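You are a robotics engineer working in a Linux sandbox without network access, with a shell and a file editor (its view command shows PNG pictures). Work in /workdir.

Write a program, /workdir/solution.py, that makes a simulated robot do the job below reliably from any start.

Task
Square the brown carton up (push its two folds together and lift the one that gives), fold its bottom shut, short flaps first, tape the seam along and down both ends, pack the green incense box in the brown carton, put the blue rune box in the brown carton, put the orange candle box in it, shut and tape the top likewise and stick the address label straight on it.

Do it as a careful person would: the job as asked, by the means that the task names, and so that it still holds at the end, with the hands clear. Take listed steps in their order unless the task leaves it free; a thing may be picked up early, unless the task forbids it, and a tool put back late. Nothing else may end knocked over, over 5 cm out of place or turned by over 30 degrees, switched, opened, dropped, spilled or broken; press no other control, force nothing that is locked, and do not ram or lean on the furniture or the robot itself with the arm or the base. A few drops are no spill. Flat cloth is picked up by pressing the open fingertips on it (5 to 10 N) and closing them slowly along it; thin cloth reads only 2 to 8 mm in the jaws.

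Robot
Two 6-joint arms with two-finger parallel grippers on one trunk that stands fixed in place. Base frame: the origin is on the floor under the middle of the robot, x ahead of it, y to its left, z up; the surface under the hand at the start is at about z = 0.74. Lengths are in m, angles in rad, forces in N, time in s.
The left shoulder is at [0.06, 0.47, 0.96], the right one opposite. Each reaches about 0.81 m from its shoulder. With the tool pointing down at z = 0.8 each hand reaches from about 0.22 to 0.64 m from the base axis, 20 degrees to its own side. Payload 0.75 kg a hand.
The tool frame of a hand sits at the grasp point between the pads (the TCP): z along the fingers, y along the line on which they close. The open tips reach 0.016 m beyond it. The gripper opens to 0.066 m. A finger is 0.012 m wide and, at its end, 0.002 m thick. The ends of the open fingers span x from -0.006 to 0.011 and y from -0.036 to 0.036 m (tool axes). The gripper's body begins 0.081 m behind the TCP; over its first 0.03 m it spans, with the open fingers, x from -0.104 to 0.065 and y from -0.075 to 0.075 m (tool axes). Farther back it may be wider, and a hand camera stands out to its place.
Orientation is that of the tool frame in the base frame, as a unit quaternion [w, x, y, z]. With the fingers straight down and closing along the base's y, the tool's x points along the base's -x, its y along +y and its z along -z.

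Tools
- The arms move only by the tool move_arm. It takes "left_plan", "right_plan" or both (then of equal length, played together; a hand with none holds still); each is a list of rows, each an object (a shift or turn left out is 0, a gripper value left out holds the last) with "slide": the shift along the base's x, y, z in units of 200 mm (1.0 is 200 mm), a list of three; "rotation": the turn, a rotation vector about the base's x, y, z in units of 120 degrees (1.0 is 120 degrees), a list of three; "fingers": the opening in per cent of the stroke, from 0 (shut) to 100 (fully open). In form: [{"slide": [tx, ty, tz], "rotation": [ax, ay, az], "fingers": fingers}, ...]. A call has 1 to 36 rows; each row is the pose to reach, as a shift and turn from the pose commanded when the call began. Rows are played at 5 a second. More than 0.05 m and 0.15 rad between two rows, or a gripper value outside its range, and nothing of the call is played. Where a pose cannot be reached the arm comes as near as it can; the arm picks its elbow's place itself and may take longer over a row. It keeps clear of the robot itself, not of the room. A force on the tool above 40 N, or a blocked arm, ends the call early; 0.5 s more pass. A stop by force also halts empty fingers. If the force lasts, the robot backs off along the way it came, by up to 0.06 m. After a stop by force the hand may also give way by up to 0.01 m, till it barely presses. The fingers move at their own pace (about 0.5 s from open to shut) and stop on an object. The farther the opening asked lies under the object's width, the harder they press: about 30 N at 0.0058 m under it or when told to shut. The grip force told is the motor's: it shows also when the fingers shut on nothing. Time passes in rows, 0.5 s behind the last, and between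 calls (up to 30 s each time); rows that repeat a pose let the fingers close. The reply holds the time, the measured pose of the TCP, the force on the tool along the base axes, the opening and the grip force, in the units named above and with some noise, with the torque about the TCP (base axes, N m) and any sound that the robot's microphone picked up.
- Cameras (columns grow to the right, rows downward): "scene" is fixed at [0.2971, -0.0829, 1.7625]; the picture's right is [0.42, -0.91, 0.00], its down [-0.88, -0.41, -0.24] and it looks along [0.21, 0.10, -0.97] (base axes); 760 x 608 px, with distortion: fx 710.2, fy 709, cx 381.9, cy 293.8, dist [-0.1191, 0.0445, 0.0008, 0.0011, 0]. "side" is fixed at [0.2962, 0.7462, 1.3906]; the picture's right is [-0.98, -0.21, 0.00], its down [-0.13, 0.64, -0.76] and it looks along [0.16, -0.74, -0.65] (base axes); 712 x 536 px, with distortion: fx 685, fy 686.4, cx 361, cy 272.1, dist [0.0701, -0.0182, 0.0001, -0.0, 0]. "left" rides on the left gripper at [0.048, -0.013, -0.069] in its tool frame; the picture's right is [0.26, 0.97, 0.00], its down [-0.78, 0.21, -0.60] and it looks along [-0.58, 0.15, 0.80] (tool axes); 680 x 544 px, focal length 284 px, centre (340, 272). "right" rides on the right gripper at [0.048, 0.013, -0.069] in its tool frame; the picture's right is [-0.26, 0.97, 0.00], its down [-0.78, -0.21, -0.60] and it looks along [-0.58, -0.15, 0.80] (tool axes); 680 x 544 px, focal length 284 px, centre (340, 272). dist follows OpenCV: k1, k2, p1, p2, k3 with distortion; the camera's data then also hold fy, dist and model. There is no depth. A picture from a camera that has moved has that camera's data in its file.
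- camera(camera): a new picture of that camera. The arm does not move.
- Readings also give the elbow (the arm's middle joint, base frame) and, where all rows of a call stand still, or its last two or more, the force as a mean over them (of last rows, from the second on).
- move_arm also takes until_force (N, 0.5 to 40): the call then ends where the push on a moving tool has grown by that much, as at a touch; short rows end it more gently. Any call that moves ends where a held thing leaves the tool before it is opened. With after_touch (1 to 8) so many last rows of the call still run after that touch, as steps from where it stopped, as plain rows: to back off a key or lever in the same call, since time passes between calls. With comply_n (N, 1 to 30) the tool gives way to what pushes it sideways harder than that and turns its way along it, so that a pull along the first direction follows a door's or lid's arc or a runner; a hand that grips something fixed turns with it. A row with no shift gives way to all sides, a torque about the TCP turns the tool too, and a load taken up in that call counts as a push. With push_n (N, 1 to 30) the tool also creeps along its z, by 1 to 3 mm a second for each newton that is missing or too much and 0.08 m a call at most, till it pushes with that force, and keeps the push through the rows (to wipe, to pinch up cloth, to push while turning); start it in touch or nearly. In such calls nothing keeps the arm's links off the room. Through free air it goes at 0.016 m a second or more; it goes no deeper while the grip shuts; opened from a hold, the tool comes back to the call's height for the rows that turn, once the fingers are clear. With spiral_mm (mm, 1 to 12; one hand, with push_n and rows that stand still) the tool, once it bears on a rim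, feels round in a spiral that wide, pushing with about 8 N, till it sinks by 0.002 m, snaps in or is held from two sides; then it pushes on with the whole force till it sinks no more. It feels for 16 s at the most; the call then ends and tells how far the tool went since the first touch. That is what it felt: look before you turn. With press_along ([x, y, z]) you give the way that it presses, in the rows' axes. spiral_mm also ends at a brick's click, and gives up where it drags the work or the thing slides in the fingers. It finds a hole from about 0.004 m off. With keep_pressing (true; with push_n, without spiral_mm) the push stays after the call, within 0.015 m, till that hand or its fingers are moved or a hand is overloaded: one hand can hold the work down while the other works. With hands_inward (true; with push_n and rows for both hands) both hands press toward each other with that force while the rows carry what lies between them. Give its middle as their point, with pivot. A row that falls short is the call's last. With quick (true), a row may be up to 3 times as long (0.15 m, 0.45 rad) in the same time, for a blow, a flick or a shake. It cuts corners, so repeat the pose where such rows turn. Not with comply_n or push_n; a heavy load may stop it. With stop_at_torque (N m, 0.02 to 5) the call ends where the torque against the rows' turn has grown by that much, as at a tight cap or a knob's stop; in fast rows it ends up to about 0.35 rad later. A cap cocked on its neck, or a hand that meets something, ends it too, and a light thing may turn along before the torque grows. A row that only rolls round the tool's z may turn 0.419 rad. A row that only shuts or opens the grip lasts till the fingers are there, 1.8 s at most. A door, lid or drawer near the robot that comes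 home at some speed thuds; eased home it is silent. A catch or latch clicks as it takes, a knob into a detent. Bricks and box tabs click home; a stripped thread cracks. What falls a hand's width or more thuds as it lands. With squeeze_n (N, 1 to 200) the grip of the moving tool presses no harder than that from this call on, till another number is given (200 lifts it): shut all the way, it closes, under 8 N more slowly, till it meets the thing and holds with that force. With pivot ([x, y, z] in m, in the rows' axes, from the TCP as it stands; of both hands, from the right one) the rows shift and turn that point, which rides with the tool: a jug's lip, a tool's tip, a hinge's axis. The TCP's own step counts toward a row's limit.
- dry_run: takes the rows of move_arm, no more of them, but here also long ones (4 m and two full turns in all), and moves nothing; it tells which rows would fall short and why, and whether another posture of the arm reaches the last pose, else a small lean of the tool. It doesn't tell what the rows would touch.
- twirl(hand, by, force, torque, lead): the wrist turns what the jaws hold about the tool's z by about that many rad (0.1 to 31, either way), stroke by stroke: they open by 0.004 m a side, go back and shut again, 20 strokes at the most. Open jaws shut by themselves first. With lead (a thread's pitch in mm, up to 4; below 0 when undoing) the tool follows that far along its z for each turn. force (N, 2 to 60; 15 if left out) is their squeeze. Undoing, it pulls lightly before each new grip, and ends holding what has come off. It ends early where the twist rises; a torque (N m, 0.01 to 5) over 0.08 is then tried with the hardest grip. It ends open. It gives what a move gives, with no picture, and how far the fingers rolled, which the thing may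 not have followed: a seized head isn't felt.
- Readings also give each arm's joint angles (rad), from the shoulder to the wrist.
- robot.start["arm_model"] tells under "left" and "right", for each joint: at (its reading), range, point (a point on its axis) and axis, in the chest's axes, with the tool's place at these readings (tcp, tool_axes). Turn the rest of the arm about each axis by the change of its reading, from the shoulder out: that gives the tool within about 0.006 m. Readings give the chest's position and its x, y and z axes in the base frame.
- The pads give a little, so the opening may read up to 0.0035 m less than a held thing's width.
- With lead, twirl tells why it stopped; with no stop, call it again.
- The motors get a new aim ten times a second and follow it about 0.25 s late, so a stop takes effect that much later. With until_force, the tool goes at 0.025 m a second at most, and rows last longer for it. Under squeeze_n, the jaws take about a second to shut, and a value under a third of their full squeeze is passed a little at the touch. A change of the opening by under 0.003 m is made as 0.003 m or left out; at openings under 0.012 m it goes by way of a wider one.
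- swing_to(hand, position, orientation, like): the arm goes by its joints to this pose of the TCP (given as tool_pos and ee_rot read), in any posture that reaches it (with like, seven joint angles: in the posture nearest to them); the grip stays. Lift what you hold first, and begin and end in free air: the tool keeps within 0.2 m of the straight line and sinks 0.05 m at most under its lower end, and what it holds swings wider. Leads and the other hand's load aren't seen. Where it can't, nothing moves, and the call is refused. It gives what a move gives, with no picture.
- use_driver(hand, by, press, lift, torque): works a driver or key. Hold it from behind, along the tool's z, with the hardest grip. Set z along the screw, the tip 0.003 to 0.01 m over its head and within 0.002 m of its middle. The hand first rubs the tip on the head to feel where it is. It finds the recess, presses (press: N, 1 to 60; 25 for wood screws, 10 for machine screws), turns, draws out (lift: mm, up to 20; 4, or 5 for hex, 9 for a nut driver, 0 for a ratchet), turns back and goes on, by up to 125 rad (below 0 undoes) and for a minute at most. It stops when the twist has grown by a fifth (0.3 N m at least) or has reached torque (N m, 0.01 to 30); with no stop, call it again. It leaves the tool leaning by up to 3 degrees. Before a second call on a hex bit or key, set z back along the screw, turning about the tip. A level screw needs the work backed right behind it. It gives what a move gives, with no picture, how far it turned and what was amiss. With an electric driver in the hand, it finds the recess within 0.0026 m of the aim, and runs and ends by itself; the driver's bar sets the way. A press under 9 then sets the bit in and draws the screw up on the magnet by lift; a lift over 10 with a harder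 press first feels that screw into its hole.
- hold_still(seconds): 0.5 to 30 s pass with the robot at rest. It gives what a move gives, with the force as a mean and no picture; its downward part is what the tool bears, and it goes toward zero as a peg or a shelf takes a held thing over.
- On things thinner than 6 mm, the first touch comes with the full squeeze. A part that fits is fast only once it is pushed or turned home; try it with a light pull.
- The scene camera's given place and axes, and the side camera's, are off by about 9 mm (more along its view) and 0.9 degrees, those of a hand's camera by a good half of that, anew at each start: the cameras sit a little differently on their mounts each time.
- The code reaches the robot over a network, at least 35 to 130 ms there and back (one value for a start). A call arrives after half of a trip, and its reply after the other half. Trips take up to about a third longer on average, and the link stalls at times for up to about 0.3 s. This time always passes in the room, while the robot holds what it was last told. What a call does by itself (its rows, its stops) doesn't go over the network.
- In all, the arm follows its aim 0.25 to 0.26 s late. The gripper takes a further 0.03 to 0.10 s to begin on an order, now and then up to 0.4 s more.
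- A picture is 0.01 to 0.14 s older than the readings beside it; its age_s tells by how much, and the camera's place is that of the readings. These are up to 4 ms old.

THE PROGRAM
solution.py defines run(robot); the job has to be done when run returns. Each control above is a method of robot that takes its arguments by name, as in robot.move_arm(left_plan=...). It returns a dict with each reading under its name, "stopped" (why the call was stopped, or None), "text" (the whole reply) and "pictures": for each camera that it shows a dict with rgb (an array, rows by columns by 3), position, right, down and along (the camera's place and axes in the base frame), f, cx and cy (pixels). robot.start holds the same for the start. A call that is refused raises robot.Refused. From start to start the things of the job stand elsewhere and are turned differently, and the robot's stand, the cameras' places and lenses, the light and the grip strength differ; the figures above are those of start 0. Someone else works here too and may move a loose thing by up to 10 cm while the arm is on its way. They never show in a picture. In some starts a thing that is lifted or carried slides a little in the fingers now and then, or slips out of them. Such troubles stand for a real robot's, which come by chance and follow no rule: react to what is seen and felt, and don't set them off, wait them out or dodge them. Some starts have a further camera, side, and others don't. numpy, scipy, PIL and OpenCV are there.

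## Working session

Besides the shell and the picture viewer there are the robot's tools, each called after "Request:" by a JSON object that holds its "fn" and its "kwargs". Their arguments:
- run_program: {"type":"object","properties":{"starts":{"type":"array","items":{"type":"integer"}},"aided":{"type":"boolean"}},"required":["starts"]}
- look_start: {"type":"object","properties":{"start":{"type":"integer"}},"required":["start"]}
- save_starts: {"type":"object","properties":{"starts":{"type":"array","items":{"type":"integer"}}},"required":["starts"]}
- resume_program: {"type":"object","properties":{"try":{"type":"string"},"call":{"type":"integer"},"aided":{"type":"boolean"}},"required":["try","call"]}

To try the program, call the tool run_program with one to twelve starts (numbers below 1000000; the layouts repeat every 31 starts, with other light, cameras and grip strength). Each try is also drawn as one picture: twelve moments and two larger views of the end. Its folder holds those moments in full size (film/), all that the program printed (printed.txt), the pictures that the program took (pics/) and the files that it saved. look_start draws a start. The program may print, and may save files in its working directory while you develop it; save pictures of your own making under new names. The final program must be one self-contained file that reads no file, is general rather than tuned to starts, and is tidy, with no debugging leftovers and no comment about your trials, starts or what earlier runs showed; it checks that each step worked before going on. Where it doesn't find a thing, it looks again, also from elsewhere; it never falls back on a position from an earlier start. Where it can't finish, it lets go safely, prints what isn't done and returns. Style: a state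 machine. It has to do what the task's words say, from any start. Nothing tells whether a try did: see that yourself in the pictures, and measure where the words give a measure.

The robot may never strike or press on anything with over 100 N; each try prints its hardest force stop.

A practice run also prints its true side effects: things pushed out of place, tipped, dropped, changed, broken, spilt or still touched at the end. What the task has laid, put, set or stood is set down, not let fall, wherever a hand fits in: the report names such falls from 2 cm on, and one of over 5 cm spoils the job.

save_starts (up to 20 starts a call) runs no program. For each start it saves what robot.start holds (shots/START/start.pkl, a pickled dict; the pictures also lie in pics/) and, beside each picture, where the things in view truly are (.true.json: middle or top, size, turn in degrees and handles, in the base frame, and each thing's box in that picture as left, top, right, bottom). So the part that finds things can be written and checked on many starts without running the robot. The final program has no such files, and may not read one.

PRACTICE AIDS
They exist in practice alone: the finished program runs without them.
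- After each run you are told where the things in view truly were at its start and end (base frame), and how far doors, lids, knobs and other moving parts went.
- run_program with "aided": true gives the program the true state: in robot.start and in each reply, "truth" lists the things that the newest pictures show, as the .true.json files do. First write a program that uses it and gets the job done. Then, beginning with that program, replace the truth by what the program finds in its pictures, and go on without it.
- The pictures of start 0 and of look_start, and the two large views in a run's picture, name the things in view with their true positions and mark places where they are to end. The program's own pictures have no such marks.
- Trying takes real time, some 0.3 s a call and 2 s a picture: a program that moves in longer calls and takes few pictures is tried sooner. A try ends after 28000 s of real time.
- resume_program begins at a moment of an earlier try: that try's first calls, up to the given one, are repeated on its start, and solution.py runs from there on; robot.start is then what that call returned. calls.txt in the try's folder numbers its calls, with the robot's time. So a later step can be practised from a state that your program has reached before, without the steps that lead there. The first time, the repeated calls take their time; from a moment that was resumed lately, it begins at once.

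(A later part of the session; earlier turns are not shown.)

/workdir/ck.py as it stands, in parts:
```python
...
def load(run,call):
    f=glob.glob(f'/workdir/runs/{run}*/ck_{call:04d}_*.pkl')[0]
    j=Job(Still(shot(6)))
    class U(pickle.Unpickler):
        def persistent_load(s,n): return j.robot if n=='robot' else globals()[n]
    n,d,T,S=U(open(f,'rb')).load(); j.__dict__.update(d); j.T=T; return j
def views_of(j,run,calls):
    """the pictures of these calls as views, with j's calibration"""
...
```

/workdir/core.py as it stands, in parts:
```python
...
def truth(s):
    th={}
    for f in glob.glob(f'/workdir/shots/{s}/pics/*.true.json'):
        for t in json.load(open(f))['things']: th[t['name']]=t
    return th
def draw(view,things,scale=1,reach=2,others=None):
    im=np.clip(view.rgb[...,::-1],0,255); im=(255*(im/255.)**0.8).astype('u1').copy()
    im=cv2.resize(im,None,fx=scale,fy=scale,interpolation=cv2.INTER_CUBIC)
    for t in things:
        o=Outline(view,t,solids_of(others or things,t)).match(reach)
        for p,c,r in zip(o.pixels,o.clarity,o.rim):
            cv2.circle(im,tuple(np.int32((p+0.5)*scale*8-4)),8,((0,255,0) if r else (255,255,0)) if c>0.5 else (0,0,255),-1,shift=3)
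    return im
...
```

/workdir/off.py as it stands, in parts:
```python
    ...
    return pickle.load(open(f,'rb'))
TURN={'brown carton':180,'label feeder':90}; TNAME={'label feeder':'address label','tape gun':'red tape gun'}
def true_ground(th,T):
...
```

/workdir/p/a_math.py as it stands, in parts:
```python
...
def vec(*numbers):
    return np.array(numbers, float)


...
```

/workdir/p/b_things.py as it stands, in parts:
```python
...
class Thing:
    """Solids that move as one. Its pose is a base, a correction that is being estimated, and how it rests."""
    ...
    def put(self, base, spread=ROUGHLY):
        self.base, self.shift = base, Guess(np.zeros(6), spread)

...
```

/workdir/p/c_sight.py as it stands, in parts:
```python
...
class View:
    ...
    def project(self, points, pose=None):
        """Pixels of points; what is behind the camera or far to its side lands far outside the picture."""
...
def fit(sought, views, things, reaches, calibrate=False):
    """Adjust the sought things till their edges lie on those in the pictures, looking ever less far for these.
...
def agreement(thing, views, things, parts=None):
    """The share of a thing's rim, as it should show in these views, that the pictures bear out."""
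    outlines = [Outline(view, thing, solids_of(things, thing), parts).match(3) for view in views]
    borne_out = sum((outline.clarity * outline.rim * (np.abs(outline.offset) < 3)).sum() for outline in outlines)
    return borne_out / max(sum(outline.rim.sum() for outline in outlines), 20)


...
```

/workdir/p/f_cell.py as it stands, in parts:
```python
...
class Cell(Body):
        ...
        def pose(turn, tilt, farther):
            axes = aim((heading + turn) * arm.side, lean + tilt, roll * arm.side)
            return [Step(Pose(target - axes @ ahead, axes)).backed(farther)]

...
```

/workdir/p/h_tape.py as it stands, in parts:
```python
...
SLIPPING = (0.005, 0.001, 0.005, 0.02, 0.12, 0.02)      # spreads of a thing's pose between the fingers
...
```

```bash
cd /workdir && export OMP_NUM_THREADS=1 OPENBLAS_NUM_THREADS=1; cat > t12.py <<'EOF'
exec(open('/workdir/ck.py').read())
ims=[]
for r,c in (('071_start6',186),('071_start33',186),('071_start42',218)):
    j=load(r,c); rec=pickle.load(open(f'runs/{r}/rec.pkl','rb'))[1]
    k=next(i+1 for i in range(c,len(rec)) if rec[i][0]=='camera'); V=views_of(j,r,[k,k+1]); a=j.right
    held=Thing('g',j.gun.parts,a.grasp); held.put(a.pose,SLIPPING); p0=held.pose
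    t=V[0].truth.get('red tape gun') or V[1].truth.get('red tape gun')
    print(r,k,{x:t[x] for x in t if x not in('name','box')})
    im0=draw(V[0],[held],1,3,j.things+[held])
    fit([held],V,j.things,(16,8,4,2)); print(' fit',(held.shift.value*[1e3,1e3,1e3,57,57,57]).round(1),[round(agreement(held,[v],j.things),2) for v in V],'centre before/after',p0@vec(-0.141,0.05,0),held.pose@vec(-0.141,0.05,0))
    s=draw(V[1],[held],2,3,j.things+[held]); u=np.int32(V[1].project(held.centre)*2); s=np.pad(s,((300,300),(300,300),(0,0)))[u[1]+300-272:u[1]+300+272,u[0]+300-250:u[0]+300+250]
    ims.append(np.hstack([im0,draw(V[0],[held],1,3,j.things+[held]),s]))
cv2.imwrite('v/m.png',cv2.resize(np.vstack(ims),None,fx=0.8,fy=0.8,interpolation=cv2.INTER_AREA))
EOF
python3 t12.py
```

```text
071_start6 193 {'centre': [0.686, -0.046, 0.996], 'size': [0.307, 0.125, 0.058], 'yaw': 68.0, 'tilt': 108, 'foot_top_z': [0.839, 1.153], 'handles': [[0.66, -0.065, 1.085]]}
 fit [  1.7   0.1  -3.2   0.  -11.7  -0.5] [np.float64(0.31), np.float64(0.42)] centre before/after [ 0.6773 -0.0601  0.9952] [ 0.6812 -0.0536  0.9928]
071_start33 189 {'centre': [0.664, -0.081, 0.996], 'size': [0.307, 0.125, 0.058], 'yaw': 60.0, 'tilt': 107, 'foot_top_z': [0.838, 1.153], 'handles': [[0.636, -0.095, 1.086]]}
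 fit [  0.2   0.2  -5.4   0.4 -16.2  -0.7] [np.float64(0.44), np.float64(0.7)] centre before/after [ 0.6574 -0.0904  0.9986] [ 0.6636 -0.0811  0.9975]
071_start42 226 {'centre': [0.594, -0.201, 0.991], 'size': [0.307, 0.125, 0.058], 'yaw': 88.0, 'tilt': 96, 'foot_top_z': [0.832, 1.149], 'handles': [[0.578, -0.205, 1.084]]}
 fit [ 2.3 -0.7 -5.  -0.6 -6.1  1.3] [np.float64(0.37), np.float64(0.79)] centre before/after [ 0.592  -0.1934  0.999 ] [ 0.5921 -0.1923  0.9953]
```

View /workdir/v/m.png

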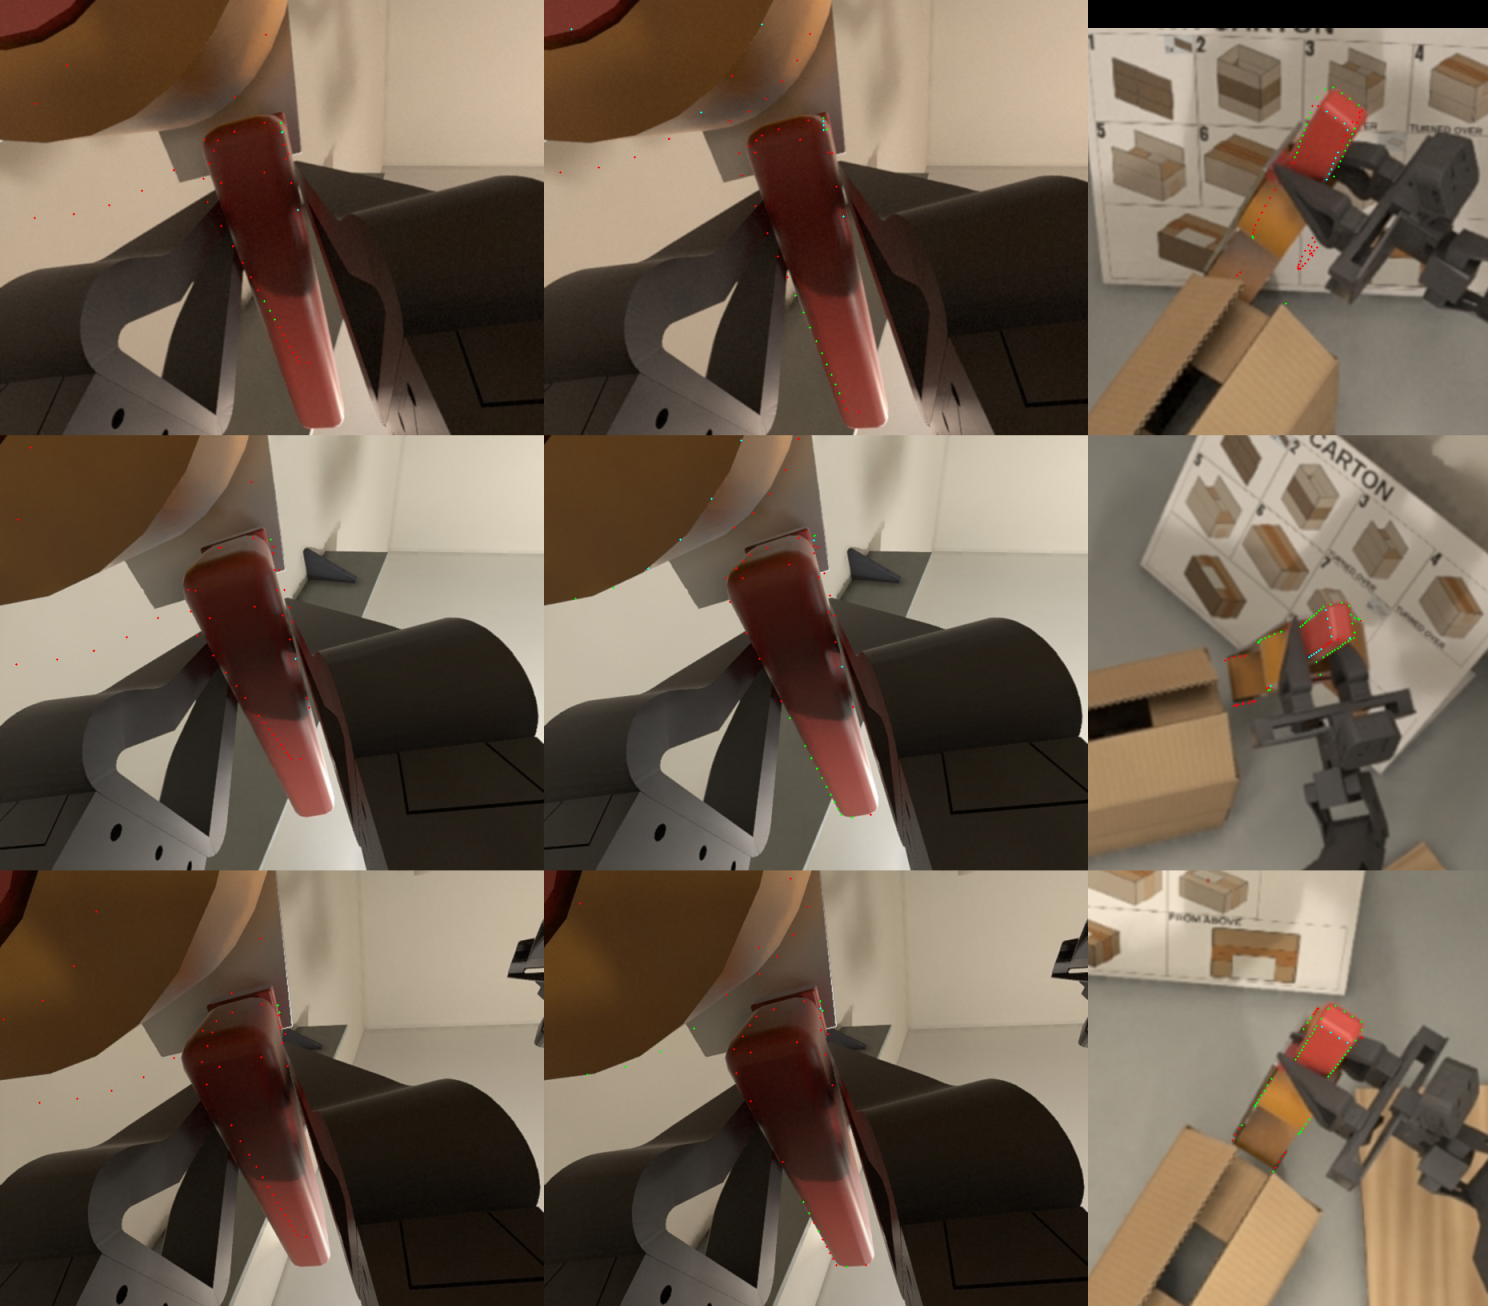

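```bash
cd /workdir; wc -l p/*.py; cat p/a_math.py p/b_things.py
```

```text
   235 p/a_math.py
   207 p/b_things.py
   287 p/c_sight.py
   231 p/d_motion.py
   116 p/e_plan.py
   267 p/f_cell.py
   399 p/g_carton.py
   204 p/h_tape.py
   122 p/i_pack.py
   133 p/j_job.py
    95 p/z_dbg.py
  2296 total
"""Erect a carton, tape it, pack three boxes, shut it and label it, with two soft arms."""

import itertools
import math
from collections import Counter
from enum import Enum
from functools import partial

import cv2
import numpy as np
from scipy.spatial.transform import Rotation

X, Y, Z = np.eye(3)
rad, deg = math.radians, math.degrees


class Trouble(Exception):
    """A step did not turn out as it should."""


# ------------------------------------------------------------------ geometry

def vec(*numbers):
    return np.array(numbers, float)


def norm(v):
    return float(np.linalg.norm(v))


def unit(v):
    return v / np.maximum(np.linalg.norm(v, axis=-1, keepdims=True), 1e-12)


def wrap(angle, period=2 * math.pi):
    return (angle + period / 2) % period - period / 2


def ramp(start, end, step):
    """Values from start (left out) to end, at most a step apart."""
    return np.linspace(start, end, max(1, math.ceil(abs(end - start) / step)) + 1)[1:]


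def rv(v):
    """Rotation matrix of a rotation vector."""
    return cv2.Rodrigues(np.array(v, float))[0]


def lg(R):
    """Rotation vector of a rotation matrix."""
    w = vec(R[2, 1] - R[1, 2], R[0, 2] - R[2, 0], R[1, 0] - R[0, 1]) / 2
    s, c = norm(w), (R[0, 0] + R[1, 1] + R[2, 2] - 1) / 2
    if c < -0.9:
        return Rotation.from_matrix(R).as_rotvec()
    return w if s < 1e-9 else w * (math.atan2(s, c) / s)


def spin(axis, angle):
    """Rotation matrix, or matrices, about a coordinate axis."""
    i, j, R = (axis + 1) % 3, (axis + 2) % 3, np.zeros(np.shape(angle) + (3, 3))
    c, s = np.cos(angle), np.sin(angle)
    R[..., axis, axis], R[..., i, i], R[..., j, j], R[..., j, i], R[..., i, j] = 1, c, c, s, -s
    return R


def Rx(angle):
    return spin(0, angle)


def Ry(angle):
    return spin(1, angle)


def Rz(angle):
    return spin(2, angle)


def from_quat(q):
    return Rotation.from_quat(np.roll(q, -1)).as_matrix()


def to_quat(R):
    return np.roll(Rotation.from_matrix(R).as_quat(), 1).tolist()


class Pose:
    """A rigid frame; `@` chains frames or maps points."""

    def __init__(self, p=(0, 0, 0), R=None):
        self.p = np.array(p, float)
        self.R = np.eye(3) if R is None else R

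    def __matmul__(self, other):
        if isinstance(other, Pose):
            return Pose(self.p + self.R @ other.p, self.R @ other.R)
        return np.asarray(other, float) @ self.R.T + self.p

    def inv(self):
        return Pose(-self.R.T @ self.p, self.R.T)

    def moved(self, shift):
        return Pose(self.p + shift, self.R)

    def backed(self, distance):
        return self.moved(-self.R[:, 2] * distance)

    def toward(self, other, t):
        return Pose(self.p + (other.p - self.p) * t, rv(lg(other.R @ self.R.T) * t) @ self.R)

    def gap(self, other):
        return norm(other.p - self.p), norm(lg(other.R @ self.R.T))

    @property
    def yaw(self):
        return math.atan2(self.R[1, 0], self.R[0, 0])


def flat_pose(x, y, yaw, z=0.0):
    return Pose((x, y, z), Rz(yaw))


def aim(heading, lean, roll=0.0):
    """Tool axes (angles in degrees): fingers down, leant so that they point towards the heading."""
    return Rz(rad(heading)) @ Ry(rad(180 - lean)) @ Rz(rad(roll))


class Guess:
    """Numbers to be estimated: what is expected, how far off that may be (0: fixed) and the best value so far."""

    def __init__(self, expected, spread):
        self.expected, self.spread = np.array(expected, float), np.array(spread, float)
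        self.value = self.expected.copy()

    @property
    def pose(self):
        return Pose(self.value[:3], rv(self.value[3:]))


# ------------------------------------------------------------------ arm model

UPPER_ARM, FOREARM, HAND_LENGTH, ELBOW_BEND = 0.30594, 0.3, 0.1997, 0.1974
LIMITS = np.array([[-3.054, 3.054], [-1.815, 1.2217], [0.035, 3.107],
                   [-3.054, 3.054], [-1.8326, 2.199], [-3.054, 3.054]])
RANGE = np.array([[-1.2, 1.75], [-0.7, 1.19], [0.47, 2.9],          # the part of the limits that plans may use
                  [-3.0, 3.0], [-1.79, 2.15], [-3.0, 3.0]])
STRAIGHT_WRIST = 0.2                                                # tool paths keep the wrist bent by more than this
STIFFNESS = vec(78, 340, 320, 48, 110, 25)
STROKE = 0.066
TIP, FORE_CORNER, REAR_CORNER = vec(0.003, 0, 0.016), vec(-0.003, 0, 0.016), vec(0.0095, 0, 0.016)

# The hand as balls (x, y, z, radius; tool frame). A finger's y counts from its pad.
FINGER_BALLS = np.array([(x, r, z, r) for z, r, across in (
    (13.5, 2.5, (-1, 7)), (5, 3.5, (-3.5, 9)), (-5, 5, (-6, 10)), (-17, 7.5, (-8, 11)), (-33, 10.5, (-11, 12)),
    (-52, 14, (-14, 14)), (-72, 15, (-8, 8))) for x in across]) / 1000
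HAND_BALLS = np.array([(0, y, -97, 18) for y in (-60, -30, 0, 30, 60)] + [
    (53, 0, -83, 17), (32, 0, -97, 12), (-82, 0, -118, 28), (-45, 0, -118, 18), (0, 0, -125, 32), (0, 0, -162, 31),
    (0, 0, -200, 37)]) / 1000
FINGERTIPS = 20         # so many of an arm's first balls make up the fingers' free ends


class Limb:
    """The geometry of the left arm (side 1) or the right one (side -1)."""

    def __init__(self, side):
        self.side, self.mounting = side, Guess(np.zeros(3), (0.004, 0.0025, 0.0025))

    @property
    def shoulder(self):
        return vec(0.06, 0.47 * self.side, 0.96) + self.mounting.value

    def chain(self, q):
        """For one posture or many: the tool's pose, the elbow, the wrist and the joints' axes."""
        m = -self.side
        R = Rz(m * q[..., 0]) @ Ry(q[..., 1] + ELBOW_BEND)
        elbow, pitch = self.shoulder + R[..., 2] * UPPER_ARM, R[..., 1]
        R = R @ Ry(q[..., 2] - ELBOW_BEND)
        wrist, fore = elbow + R[..., 2] * FOREARM, R[..., 2]
        R = R @ Rz(m * q[..., 3])
        nod = R[..., 1]
        R = R @ Ry(q[..., 4]) @ Rz(m * q[..., 5])
        return Pose(wrist + R[..., 2] * HAND_LENGTH, R), elbow, wrist, (m * Z, pitch, pitch, m * fore, nod, m * R[..., 2])

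    def fk(self, q):
        return self.chain(q)[0]

    def jacobian(self, q):
        tool, elbow, wrist, axes = self.chain(q)
        points = np.array([self.shoulder] * 2 + [elbow] + [wrist] * 3)
        return tool, np.vstack([np.cross(axes, tool.p - points).T, np.transpose(axes)])

    def ik(self, poses, bend):
        """Postures for these poses with the wrist bent one way (1) or the other (-1); too far gives a straight elbow."""
        m, R = -self.side, np.array([pose.R for pose in poses])
        w = np.array([pose.p for pose in poses]) - R[..., 2] * HAND_LENGTH - self.shoulder
        c = ((w * w).sum(-1) - UPPER_ARM ** 2 - FOREARM ** 2) / (2 * UPPER_ARM * FOREARM)
        waist, elbow = np.arctan2(w[:, 1], w[:, 0]), np.arccos(np.clip(c, -1, 1))
        lift = (np.arctan2(np.hypot(w[:, 0], w[:, 1]), w[:, 2])
                - np.arctan2(FOREARM * np.sin(elbow), UPPER_ARM + FOREARM * np.cos(elbow)))
        M = bend * np.swapaxes(Rz(waist) @ Ry(lift + elbow), 1, 2) @ R
        return np.column_stack([m * waist, lift - ELBOW_BEND, elbow + ELBOW_BEND - np.maximum(c - 1, 0),
                                m * np.arctan2(M[:, 1, 2], M[:, 0, 2]), bend * np.arccos(np.clip(bend * M[:, 2, 2], -1, 1)),
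                                m * np.arctan2(M[:, 2, 1], -M[:, 2, 0])])

    def sag_and_friction(self, q):
        """How far a joint's command has to lead its reading: against gravity, and against friction."""
        tool, elbow, wrist, axes = self.chain(q)
        base, along = self.shoulder, tool.R[:, 2]
        links = [(0.8, base + (elbow - base) * 0.7), (0.32, elbow + (wrist - elbow) * 0.35),
                 (0.41, elbow + (wrist - elbow) * 0.8), (0.1, wrist + along * 0.04),
                 (0.55, wrist + along * 0.1 - tool.R[:, 0] * 0.01)]
        torque, mass, moment = np.zeros(6), 0.0, np.zeros(3)
        for j, pivot in zip(range(5, 0, -1), (wrist, wrist, wrist, elbow, base)):
            mass, moment = mass + links[j - 1][0], moment + links[j - 1][0] * links[j - 1][1]
            lever = moment - mass * pivot
            torque[j] = 9.81 * (lever[0] * axes[j][1] - lever[1] * axes[j][0])
        sag = vec(0, -1.85, 0.9, 0, -1.0, 0) - vec(0, 2.85, 2.9, 16, 7, 0) * torque
        return sag * 1e-3, vec(4.9, 4.0 + 1.2 * abs(torque[1]), 8.5, 4.3, 3.2, 7.5) * 1e-3

    def cover(self, postures, opening, held=None):
        """Middles (posture, ball, 3) and radii of the balls that cover the arm and what it holds."""
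        fingers = [(FINGER_BALLS + vec(0, opening / 2, 0, 0)) * vec(1, side, 1, 1) for side in (1, -1)]
        own = np.vstack([np.stack(fingers, 1).reshape(-1, 4), HAND_BALLS] + ([] if held is None else [held]))
        tool, elbow, wrist, _ = self.chain(postures)
        links = [wrist + (elbow - wrist) * t for t in np.linspace(0.15, 1, 7)]
        links += [elbow + (self.shoulder - elbow) * t for t in (0.2, 0.4, 0.6)]
        middles = np.concatenate([tool.p[:, None] + own[:, :3] @ np.swapaxes(tool.R, 1, 2), np.stack(links, 1)], 1)
        return middles, np.r_[own[:, 3], 0.04, 0.04, 0.034, 0.03, 0.03, 0.035, 0.05, 0.05, 0.05, 0.05]


def ease(postures):
    """How far a run of postures stays from what an arm cannot do (rad); below 0 it cannot follow it."""
    if len(postures) > 1 and np.abs(np.diff(postures, axis=0)).max() > 2.5:
        return -1.0
    return float(min((postures - RANGE[:, 0]).min(), (RANGE[:, 1] - postures).min(),
                     np.abs(postures[:, 4]).min() - STRAIGHT_WRIST))


# ------------------------------------------------------------------ things

TABLE, TRAY = 0.74, 0.749
LENGTH, WIDTH, HEIGHT, BOARD, FLAP = 0.22, 0.15, 0.101, 0.0035, 0.075
HALF_LENGTH, HALF_WIDTH = LENGTH / 2 + BOARD, WIDTH / 2 + BOARD
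HINGE = {"left": 0.0472, "right": 0.0472, "near": 0.0513, "far": 0.0513}
ON_FLAPS, ON_BOTTOM = HINGE["near"] + FLAP, HINGE["near"] + BOARD / 2
BOXES = {"green incense box": ("green", (0.15, 0.036, 0.026)), "blue rune box": ("blue", (0.085, 0.052, 0.032)),
         "orange candle box": ("orange", (0.055, 0.055, 0.05))}
LABEL_LENGTH, LABEL_WIDTH, FEEDER_TOP = 0.114, 0.076, 0.824
ROLLER = 0.0125
ROUGHLY, CLOSELY = (0.03, 0.03, 0, 0, 0, 0.3), (0.004, 0.004, 0, 0, 0, 0.04)       # spreads of a pose on a level top


class Solid:
    """A box shape, or a drum about its z: the pose of its middle, its size and its colour."""

    def __init__(self, pose, size, colour=None, drum=False):
        self.pose = pose if isinstance(pose, Pose) else Pose(pose)
        self.half, self.colour, self.drum = np.asarray(size, float) / 2, colour, drum

    def placed(self, frame):
        return Solid(frame @ self.pose, self.half * 2, self.colour, self.drum)

    def distance(self, points):
        """Signed distance of points from its surface."""
        local = (points - self.pose.p) @ self.pose.R
        d = np.abs(local) - self.half
        if self.drum:
            d[..., 0], d[..., 1] = np.hypot(local[..., 0], local[..., 1]) - self.half[0], -1
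        return np.linalg.norm(np.maximum(d, 0), axis=-1) + np.minimum(d.max(axis=-1), 0)

    def corners(self):
        if self.drum:
            return self.pose @ self.edges(0.02)[0]
        return self.pose @ (self.half * np.array(list(itertools.product((-1, 1), repeat=3))))

    def edges(self, step):
        """Points along its edges and the edges' directions, in its own frame."""
        if self.drum:
            angle = ramp(0, 2 * math.pi, min(0.6, step / self.half[0]))
            rim = Rz(np.tile(angle, 2))
            return rim[..., 0] * self.half[0] + np.repeat([Z, -Z], len(angle), 0) * self.half[2], rim[..., 1]
        points, directions = [], []
        for axis in np.flatnonzero(self.half > step / 2):
            along, n = np.eye(3)[axis], round(2 * self.half[axis] / step)
            run = ((np.arange(n) + 0.5) / n * 2 - 1)[:, None] * along
            points += [(run + np.insert(signs, axis, 0)) * self.half for signs in itertools.product((-1, 1), repeat=2)]
            directions += [np.tile(along, (4 * n, 1))]
        return np.vstack(points), np.vstack(directions)

    def hit(self, eye, rays):
        """How far along each ray from the eye it is met (inf if not), and its normal there."""
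        o, d = (eye - self.pose.p) @ self.pose.R, rays @ self.pose.R + 1e-12
        near, far = (-self.half * np.sign(d) - o) / d, (self.half * np.sign(d) - o) / d
        if self.drum:
            a, b = (d[:, :2] ** 2).sum(1), d[:, :2] @ o[:2]
            root = b * b - a * (o[:2] @ o[:2] - self.half[0] ** 2)
            root = np.sign(root) * np.sqrt(np.abs(root))
            near[:, :2], far[:, :2] = ((-b - root) / a)[:, None], ((-b + root) / a)[:, None]
        depth = near.max(1)
        return np.where((depth < far.min(1)) & (depth > 0), depth, np.inf), self.pose.R.T[near.argmax(1)]

    def balls(self):
        """Rows (x, y, z, radius) of balls that roughly fill it."""
        radius = max(self.half.min(), 0.006)
        grid = [np.linspace(-1, 1, math.ceil(h / radius * 1.3)) * (h - radius) if h > radius else [0] for h in self.half]
        middles = self.pose @ np.array(list(itertools.product(*grid)))
        middles = middles[self.distance(middles) < -0.7 * self.half.min()]
        return np.column_stack([middles, np.full(len(middles), radius)])


class Thing:
    """Solids that move as one. Its pose is a base, a correction that is being estimated, and how it rests."""

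    def __init__(self, name, parts, rest=Pose(), symmetry=2 * math.pi, weight=0.0, balance=(0, 0, 0)):
        self.name, self.parts, self.rest, self.symmetry = name, parts, rest, symmetry
        self.weight, self.balance = weight, balance
        self.base = self.shift = None
        self.put(Pose())

    def put(self, base, spread=ROUGHLY):
        self.base, self.shift = base, Guess(np.zeros(6), spread)

    @property
    def ground(self):
        return self.base @ self.shift.pose

    @property
    def pose(self):
        return self.ground @ self.rest

    def solids(self):
        pose = self.pose
        return [part.placed(pose) for part in self.shape()]

    @property
    def centre(self):
        return np.mean([solid.pose.p for solid in self.solids()], axis=0)

    def shape(self):
        return self.parts

    def guesses(self):
        return [self.shift]


class Carton(Thing):
    """The carton about the middle of its walls: x along it to the left, y to the near wall, z to the end in work.

    Its form is the angle between its walls, then how far each flap of that end is folded (degrees).
    """

    FLAPS = tuple(HINGE)

    def __init__(self):
        super().__init__("brown carton", [])
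        self.form, self.bottom_shut = Guess((2, 0, 0, 0, 0), np.zeros(5)), False
        self.contents = {}              # boxes, with their poses on the frame of its top
        self.lay()

    def lay(self):
        self.rest, self.lying = Pose(Z * (TABLE + HALF_WIDTH), Rx(-math.pi / 2)), True

    def stand(self):
        self.rest, self.lying = Pose(Z * (TABLE + self.foot)), False

    def expect(self, **angles):
        """Set angles, by the name of a flap or as skew, each as (value, spread); the others stay as they are."""
        form = Guess(self.form.value, np.zeros(5))
        for name, (value, spread) in angles.items():
            i = (("skew",) + self.FLAPS).index(name)
            form.expected[i], form.value[i], form.spread[i] = value, value, spread
        self.form = form

    @property
    def foot(self):
        return ON_BOTTOM if self.bottom_shut else ON_FLAPS

    @property
    def skew(self):
        return self.form.value[0]

    def flap(self, name):
        return self.form.value[1 + self.FLAPS.index(name)]

    @property
    def middle(self):
        return self.pose @ Pose(-X * WIDTH / 2 * math.cos(rad(self.skew)))

    @property
    def top(self):
        """The frame at the height of the walls' upper edge."""
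        return self.middle @ Pose(Z * HEIGHT / 2)

    def shape(self):
        """The four walls, the four flaps of the end in work, the other four, then what is inside."""
        across = -vec(math.cos(rad(self.skew)), math.sin(rad(self.skew)), 0)
        near = Y * WIDTH / 2
        sides = ((near + (X * LENGTH + across * WIDTH) / 2, across, WIDTH),
                 (near + (across * WIDTH - X * LENGTH) / 2, -across, WIDTH),
                 (near, X, LENGTH), (near + across * WIDTH, -X, LENGTH))
        walls, flaps = [], {1: [], -1: []}
        for name, (inner, along, width) in zip(self.FLAPS, sides):
            wall = Pose(inner, np.column_stack([along, (-along[1], along[0], 0), Z])) @ Pose(Y * BOARD / 2)
            walls.append(Solid(wall, (width, BOARD, HEIGHT), "card"))
            for end, angle in ((1, self.flap(name)), (-1, 90.0 * self.bottom_shut)):
                plate = wall @ Pose(Z * end * HINGE[name], Rx(end * rad(angle))) @ Pose(Z * end * FLAP / 2)
                flaps[end].append(Solid(plate, (width - 0.004, BOARD, FLAP), "card"))
        inside = [Solid(pose.moved(Z * HEIGHT / 2), box.parts[0].half * 2) for box, pose in self.contents.items()]
        return walls + flaps[1] + flaps[-1] + inside

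    def guesses(self):
        return [self.shift, self.form]


def make_box(name):
    colour, size = BOXES[name]
    return Thing(name, [Solid(Pose(), size, colour)], Pose(Z * (TRAY + size[2] / 2)), math.pi, weight=0.8)


def make_gun():
    """The tape gun about its roller: x from the handle to the roller, y to the roll, z up as it lies."""
    return Thing("tape gun", [Solid((-0.229, 0.032, 0), (0.129, 0.02, 0.03), "red"),
                              Solid((-0.105, 0.059, 0), (0.074, 0.074, 0.05), "red", drum=True),
                              Solid((-0.105, 0.059, 0), (0.107, 0.107, 0.048), "tape", drum=True),
                              Solid((0, 0, 0), (0.025, 0.025, 0.052), "dark", drum=True),
                              Solid((-0.09, 0.02, -0.0275), (0.19, 0.05, 0.003))],
                 Pose(Z * (TRAY + 0.029)), weight=5.9, balance=(-0.12, 0.04, 0))


def make_feeder():
    """The feeder about its label, x from the label's free end inwards."""
    return Thing("label feeder", [Solid(Pose(), (LABEL_LENGTH, LABEL_WIDTH, 0.0006), "white"),
                                  Solid((0.03, 0, -0.0385), (0.109, 0.118, 0.073), "dark")], Pose(Z * FEEDER_TOP))


def make_tray(name, length, width):
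    return Thing(name, [Solid(Pose(), (length, width, TRAY - TABLE), "card")], Pose(Z * (TRAY + TABLE) / 2), math.pi)


def make_leaflet():
    """The leaflet about the middle of its foot; it leans towards x."""
    sheet = Pose(R=Ry(rad(30))) @ Pose(Z * 0.15)
    return Thing("leaflet", [Solid(sheet, (0.003, 0.42, 0.3), "white")], Pose(Z * (TABLE + 0.004)))
```

```bash
cd /workdir; cat p/c_sight.py
```

```text
# ------------------------------------------------------------------ sight

# Colours as hue (degrees) with its tolerance and a range of strength, in log ratios against neutral grey.
COLOURS = {"card": (54, 26, 0.2, 0.75), "tape": (58, 22, 0.62, 2.0), "orange": (57, 18, 0.85, 3.0),
           "red": (8, 22, 0.55, 3.0), "blue": (-112, 35, 0.35, 3.0), "green": (140, 25, 0.62, 3.0)}
SHADES = {"white": (1.26, 9), "grey": (0.65, 1.45), "dark": (-1, 0.76)}        # lightness against the table's


def soft(value, width):
    """0 well below zero, 1 well above."""
    return np.clip(0.5 + value / width, 0, 1)


class Camera:
    """A camera, and what is learnt about how it truly sits on its mount."""

    def __init__(self, name, arm=None):
        self.name, self.arm = name, arm
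        scale = 0.55 if arm else 1.0
        self.error = Guess(np.zeros(6), vec(0.006, 0.006, 0.01, 0.011, 0.011, 0.011) * scale)
        self.mount = None


class View:
    """One picture, with the arms' readings at its time."""

    def __init__(self, camera, picture, arms):
        self.camera, self.readings = camera, {arm: (arm.read, arm.width) for arm in arms}
        u, _, v = np.linalg.svd(np.column_stack([picture["right"], picture["down"], picture["along"]]))
        self.mount = Pose(picture["position"], u @ v)
        if camera.arm:
            camera.mount = self.mount = camera.arm.told.fk(camera.arm.read).inv() @ self.mount
        self.focal, self.centre = vec(picture["f"], picture.get("fy", picture["f"])), vec(picture["cx"], picture["cy"])
        self.dist = picture.get("dist", np.zeros(5))
        self.rgb = cv2.GaussianBlur(np.asarray(picture["rgb"], np.float32), (0, 0), 0.6)
        self.size = vec(self.rgb.shape[1], self.rgb.shape[0])
        self.light = self.rgb.max(axis=2) / 255
        tint = -np.diff(np.log(cv2.GaussianBlur(self.rgb, (0, 0), 0.7) + 4), axis=2)
        greyish = (np.abs(tint - (0.05, 0.13)) < (0.11, 0.22)).all(axis=2) & (self.light > 0.3) & (self.light < 0.95)
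        plenty = greyish.sum() > 3000
        tint -= np.median(tint[greyish], axis=0) if plenty else np.float32((0.06, 0.12))
        self.light /= np.percentile(self.light[greyish], 40) if plenty else 0.5
        self.strength, self.hue = cv2.cartToPolar(tint[..., 0].copy(), tint[..., 1].copy(), angleInDegrees=True)
        self.masks = {}

    def guesses(self):
        arm = self.camera.arm
        return [self.camera.error] + ([arm.offsets, arm.mounting] if arm else [])

    @property
    def pose(self):
        arm, pose = self.camera.arm, self.mount @ self.camera.error.pose
        return arm.fk(self.readings[arm][0] + arm.offsets.value) @ pose if arm else pose

    def mask(self, colour):
        """How well each pixel has that colour, from 0 to 1."""
        if colour not in self.masks:
            if colour in COLOURS:
                hue, tolerance, low, high = COLOURS[colour]
                fits = (soft(tolerance - np.abs(wrap(self.hue - hue, 360)), 12) * soft(self.strength - low, 0.12)
                        * soft(high - self.strength, 0.2) * soft(self.light - 0.34, 0.16))
            else:
                low, high = SHADES[colour]
                fits = (soft(self.light - low, 0.14) * soft(high - self.light, 0.14)
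                        * soft((0.4 if colour == "dark" else 0.17) - self.strength, 0.1))
            self.masks[colour] = fits.astype(np.float32)
        return self.masks[colour]

    def project(self, points, pose=None):
        """Pixels of points; what is behind the camera or far to its side lands far outside the picture."""
        pose = pose or self.pose
        local = (points - pose.p) @ pose.R
        xy = local[..., :2] / np.maximum(local[..., 2:], 1e-4)
        x, y, (k1, k2, p1, p2, k3) = xy[..., 0], xy[..., 1], self.dist
        r = np.minimum(x * x + y * y, 1.3 * ((self.size / 2 / self.focal) ** 2).sum())
        gain = 1 + r * (k1 + r * (k2 + r * k3))
        bent = np.stack([x * gain + 2 * p1 * x * y + p2 * (r + 2 * x * x),
                         y * gain + 2 * p2 * x * y + p1 * (r + 2 * y * y)], -1)
        return np.clip(bent * self.focal + self.centre, -1e4, 1e4)

    def shows(self, points, pose=None):
        """Which points are in the picture and not hidden by the arms."""
        pose = pose or self.pose
        pixels = self.project(points, pose)
        free = ((pixels > 4) & (pixels < self.size - 5)).all(-1)
        rays, reach = unit(points - pose.p), np.linalg.norm(points - pose.p, axis=-1)
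        for arm, (read, width) in self.readings.items():
            middles, radii = arm.cover((read + arm.offsets.value)[None], width)
            own = arm is self.camera.arm
            middles = middles[0] - (self.pose @ self.camera.error.pose.inv() if own else pose).p
            room = (middles ** 2).sum(1) - (radii + (0.002 if own else 0.006)) ** 2
            along = rays[free] @ middles[room > 2e-4].T
            free[free] = ((along < np.sqrt(room[room > 2e-4])) | (along > reach[free][:, None])).all(1)
        return free

    @staticmethod
    def sample(image, pixels):
        return cv2.remap(image, pixels.astype(np.float32), None, cv2.INTER_LINEAR, borderMode=cv2.BORDER_REPLICATE)


class Outline:
    """Points on the edges of a thing that should show in a view, and where the picture has them."""

    def __init__(self, view, thing, others=(), parts=None, step=0.008):
        self.view, self.thing = view, thing
        solids, pose = thing.solids(), view.pose
        parts = [i for i, solid in enumerate(solids) if solid.colour] if parts is None else parts
        edges = [solids[i].edges(step) for i in parts]
        self.part = np.repeat(parts, [len(points) for points, _ in edges])
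        self.local = np.vstack([points for points, _ in edges])
        along = np.vstack([directions @ solids[i].pose.R.T for i, (_, directions) in zip(parts, edges)])
        points = self.points(solids)
        solids = solids + list(others)

        def cast(targets):
            hits = [solid.hit(pose.p, unit(targets - pose.p)) for solid in solids]
            first, index = np.argmin([depth for depth, _ in hits], axis=0), np.arange(len(targets))
            return (np.array([depth for depth, _ in hits])[first, index], np.array([n for _, n in hits])[first, index],
                    first)

        reach = np.linalg.norm(points - pose.p, axis=1)
        seen = view.shows(points, pose) & (cast(points)[0] > reach - 0.0015)
        self.keep(seen)
        points, along, reach = points[seen], along[seen], reach[seen]
        aside = unit(np.cross(points - pose.p, along)) * (reach * 1.2 / view.focal[0])[:, None]
        (depth_a, normal_a, solid_a), (depth_b, normal_b, solid_b) = cast(points + aside), cast(points - aside)
        colours, own = np.array([str(solid.colour) for solid in solids]), len(solids) - len(others)
        mine_a, mine_b = [np.isfinite(depth) & (first < own) & (colours[first] == colours[self.part])
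                          for depth, first in ((depth_a, solid_a), (depth_b, solid_b))]
        step_in_depth = np.abs(np.minimum(depth_a, 9) - np.minimum(depth_b, 9)) > 0.012
        real = (mine_a != mine_b) | (mine_a & (step_in_depth | (np.abs((normal_a * normal_b).sum(1)) < 0.9)))
        self.keep(real)
        self.pixels, self.rim = view.project(points[real], pose), (mine_a != mine_b)[real]
        tangent = unit(view.project(points[real] + along[real] * 0.001, pose) - self.pixels)
        self.normal = tangent[:, ::-1] * (1, -1)
        outward = view.project((points + aside * np.where(mine_a, -1, 1)[:, None])[real], pose) - self.pixels
        self.normal *= np.sign((self.normal * outward).sum(1))[:, None]
        self.colour, self.zoom = colours[self.part], np.maximum(1, view.focal[0] / 950 / reach[real])
        self.offset = self.clarity = np.zeros(len(self.pixels))

    def keep(self, which):
        self.part, self.local = self.part[which], self.local[which]

    def points(self, solids):
        R, p = np.array([solid.pose.R for solid in solids]), np.array([solid.pose.p for solid in solids])
        return (R[self.part] @ self.local[..., None])[..., 0] + p[self.part]

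    def match(self, reach):
        """Look across each edge for a step that has the thing's colour on its inner side.

        The reach either way is in pixels or, where the edge is near the camera, in millimetres.
        """
        if not len(self.pixels):
            return self
        reach = reach * self.zoom[:, None]
        steps = np.arange(-math.ceil(reach.max()) - 3, math.ceil(reach.max()) + 4)
        line = self.pixels[:, None] + self.normal[:, None] * steps[:, None]
        side = (self.normal[:, ::-1] * (1, -1))[:, None]
        profile = sum(View.sample(self.view.rgb, line + side * shift) for shift in (-1.5, 0, 1.5)) / 3
        change = profile[:, 2:] - profile[:, :-2]
        grey = change.mean(axis=2, keepdims=True)
        edge = np.sqrt(grey[..., 0] ** 2 + 2.5 * ((change - grey) ** 2).sum(axis=2))
        member = np.zeros(line.shape[:2])
        for colour in set(self.colour):
            member[self.colour == colour] = View.sample(self.view.mask(colour), line[self.colour == colour])
        inner, outer, here = member[:, :-6], member[:, 6:], edge[:, 2:-2]
        gate = np.where(self.rim[:, None], (0.1 + 0.9 * inner) * (1 - 0.7 * outer), 0.1 + 0.5 * np.maximum(inner, outer))
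        peak = (here >= edge[:, 1:-3]) & (here >= edge[:, 3:-1])
        merit = peak * gate * here / (here + 10) * np.exp(-0.5 * (steps[3:-3] / reach) ** 2) * (abs(steps[3:-3]) < reach + 1)
        best, index = merit.argmax(1), np.arange(len(merit))
        before, top, after = (edge[index, best + k] for k in (1, 2, 3))
        self.offset = steps[3:-3][best] + np.clip(0.5 * (after - before) / (2 * top - before - after + 1e-6), -0.5, 0.5)
        self.offset, self.clarity = self.offset / self.zoom, soft(merit[index, best] - 0.14, 0.14)
        return self

    def misses(self, points):
        return ((self.view.project(points) - self.pixels) * self.normal).sum(1) / self.zoom - self.offset


def solids_of(things, but=None):
    return [solid for thing in things if thing is not but for solid in thing.solids()]


def fit(sought, views, things, reaches, calibrate=False):
    """Adjust the sought things till their edges lie on those in the pictures, looking ever less far for these.

    The other things may hide parts of them. To calibrate is to adjust the arms and cameras along with them.
    """
    guesses = dict.fromkeys(guess for owner in sought + (views if calibrate else []) for guess in owner.guesses())
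    sightings = list(itertools.product(views, sought))
    free = [(guess, i) for guess in guesses for i in np.flatnonzero(guess.spread)]
    spread = np.array([guess.spread[i] for guess, i in free])
    for reach in reaches:
        others = {thing: solids_of(things, thing) for thing in sought}
        outlines = [Outline(view, thing, others[thing]).match(reach) for view, thing in sightings]
        outlines = [outline for outline in outlines if len(outline.pixels) > 5]
        sightings = [(outline.view, outline.thing) for outline in outlines]
        if not outlines:
            return
        trust = np.concatenate([o.clarity * (o.rim | (reach <= 6)) / (1 + len(o.pixels) / 60) for o in outlines])

        points = [outline.points(outline.thing.solids()) for outline in outlines]
        errors, columns = [outline.misses(p) for outline, p in zip(outlines, points)], []
        for guess, i in free:
            guess.value[i] += guess.spread[i] * 1e-3
            moved = {thing: thing.solids() for thing in {o.thing for o in outlines} if guess in thing.guesses()}
            columns.append(np.concatenate([o.misses(o.points(moved[o.thing])) if o.thing in moved else
                                           o.misses(p) if guess in o.view.guesses() else error
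                                           for o, p, error in zip(outlines, points, errors)]))
            guess.value[i] -= guess.spread[i] * 1e-3
        error, move = np.concatenate(errors), np.zeros(len(free))
        J = (np.array(columns) - error).T * 1e3
        stray = np.array([guess.value[i] - guess.expected[i] for guess, i in free]) / spread
        for scale in np.geomspace(reach, max(0.7, reach / 5), 6):
            weight = trust / (1 + ((error + J @ move) / scale) ** 2) ** 2 / max(1.0, reach / 3) ** 2
            move = -np.linalg.solve(J.T @ (J * weight[:, None]) + np.eye(len(free)), J.T @ (weight * error) + stray)
        for (guess, i), change in zip(free, move * spread):
            guess.value[i] += change


def agreement(thing, views, things, parts=None):
    """The share of a thing's rim, as it should show in these views, that the pictures bear out."""
    outlines = [Outline(view, thing, solids_of(things, thing), parts).match(3) for view in views]
    borne_out = sum((outline.clarity * outline.rim * (np.abs(outline.offset) < 3)).sum() for outline in outlines)
    return borne_out / max(sum(outline.rim.sum() for outline in outlines), 20)


def from_above(view, middle, half, z, cell):
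    """The points of a level square, rows along x and columns along y, and their pixels."""
    ticks = np.arange(-round(half / cell), round(half / cell) + 1) * cell
    points = np.stack(np.broadcast_arrays(middle[0] + ticks[:, None], middle[1] + ticks, z), -1)
    return points, view.project(points)


def table_edge(view, cell=0.005):
    """How far ahead of the robot the grey of the table begins."""
    points, pixels = from_above(view, (0.3, 0), 0.6, TABLE, cell)
    grey, shown = View.sample(view.mask("grey"), pixels), view.shows(points)
    rise = ((grey[4:] - grey[:-4]) * shown[4:] * shown[:-4]).sum(1)
    ahead = points[2:-2, 0, 0]
    return ahead[np.argmax(np.convolve(rise, np.ones(3), "same") * (ahead > 0.17) * (ahead < 0.43))]


def candidates(thing, view, around, reach, yaws, others, edge, count=3, cell=0.004):
    """Ground poses within reach of a point at which the thing's colours best cover those of the picture.

    What other solids cover, or lies off the table's edge, counts neither way.
    """
    solids = [solid.placed(thing.rest) for solid in thing.shape() if solid.colour]
    corners = [solid.corners() for solid in solids]
    pivot = np.vstack(corners).mean(0) * (1, 1, 0)
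    level, eye = np.vstack(corners)[:, 2].mean(), view.pose.p
    size = max(np.linalg.norm((points - pivot)[:, :2], axis=1).max() for points in corners) * 1.4 + 0.03
    points, pixels = from_above(view, around, reach + size, level, cell)
    free = np.ones(view.light.shape, np.uint8)
    for solid in others:
        cv2.fillConvexPoly(free, cv2.convexHull(np.int32(view.project(solid.corners()))), 0)
    on_table = points[..., 0] + (points[..., 0] - eye[0]) * (level - TABLE) / (eye[2] - level) > edge
    shown = view.shows(points) * on_table * View.sample(free, pixels)
    side, colours = 2 * round(size / cell) + 1, [solid.colour for solid in solids]
    maps = {colour: (shown * (2 * View.sample(view.mask(colour), pixels) - 1)).astype(np.float32) for colour in colours}
    scores = []
    for yaw in yaws:
        stamp = np.zeros((side, side), np.uint8)
        for k in np.argsort([points[:, 2].max() for points in corners]):
            placed = (corners[k] - pivot) @ Rz(yaw).T + (around[0], around[1], 0)
            cast = eye + (placed - eye) * ((level - eye[2]) / (placed[:, 2:] - eye[2]))
            hull = cv2.convexHull(np.int32(((cast[:, :2] - around[:2]) / cell + side // 2)[:, ::-1] * 8))
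            cv2.fillConvexPoly(stamp, hull, list(maps).index(colours[k]) + 1, shift=3)
        ring = (cv2.dilate(stamp, np.ones((7, 7), np.uint8)) > 0) & (stamp == 0)
        score = 0
        for k, image in enumerate(maps.values()):
            inside = stamp == k + 1
            kernel = (inside - 0.5 * ring * inside.sum() / ring.sum()) / np.count_nonzero(stamp)
            score = score + cv2.matchTemplate(image, kernel.astype(np.float32), cv2.TM_CCORR) / 1.5
        scores.append(score)
    scores, found = np.array(scores), []
    offsets = (np.arange(scores.shape[1]) - scores.shape[1] // 2) * cell
    for _ in range(count):
        k, i, j = np.unravel_index(scores.argmax(), scores.shape)
        ground = flat_pose(around[0] + offsets[i], around[1] + offsets[j], yaws[k]) @ Pose(-pivot)
        found.append((float(scores[k, i, j]), ground))
        alike = np.abs(wrap(np.asarray(yaws) - yaws[k], thing.symmetry)) < 0.4
        scores[alike, max(0, i - 8):i + 9, max(0, j - 8):j + 9] = -9
    return found
```

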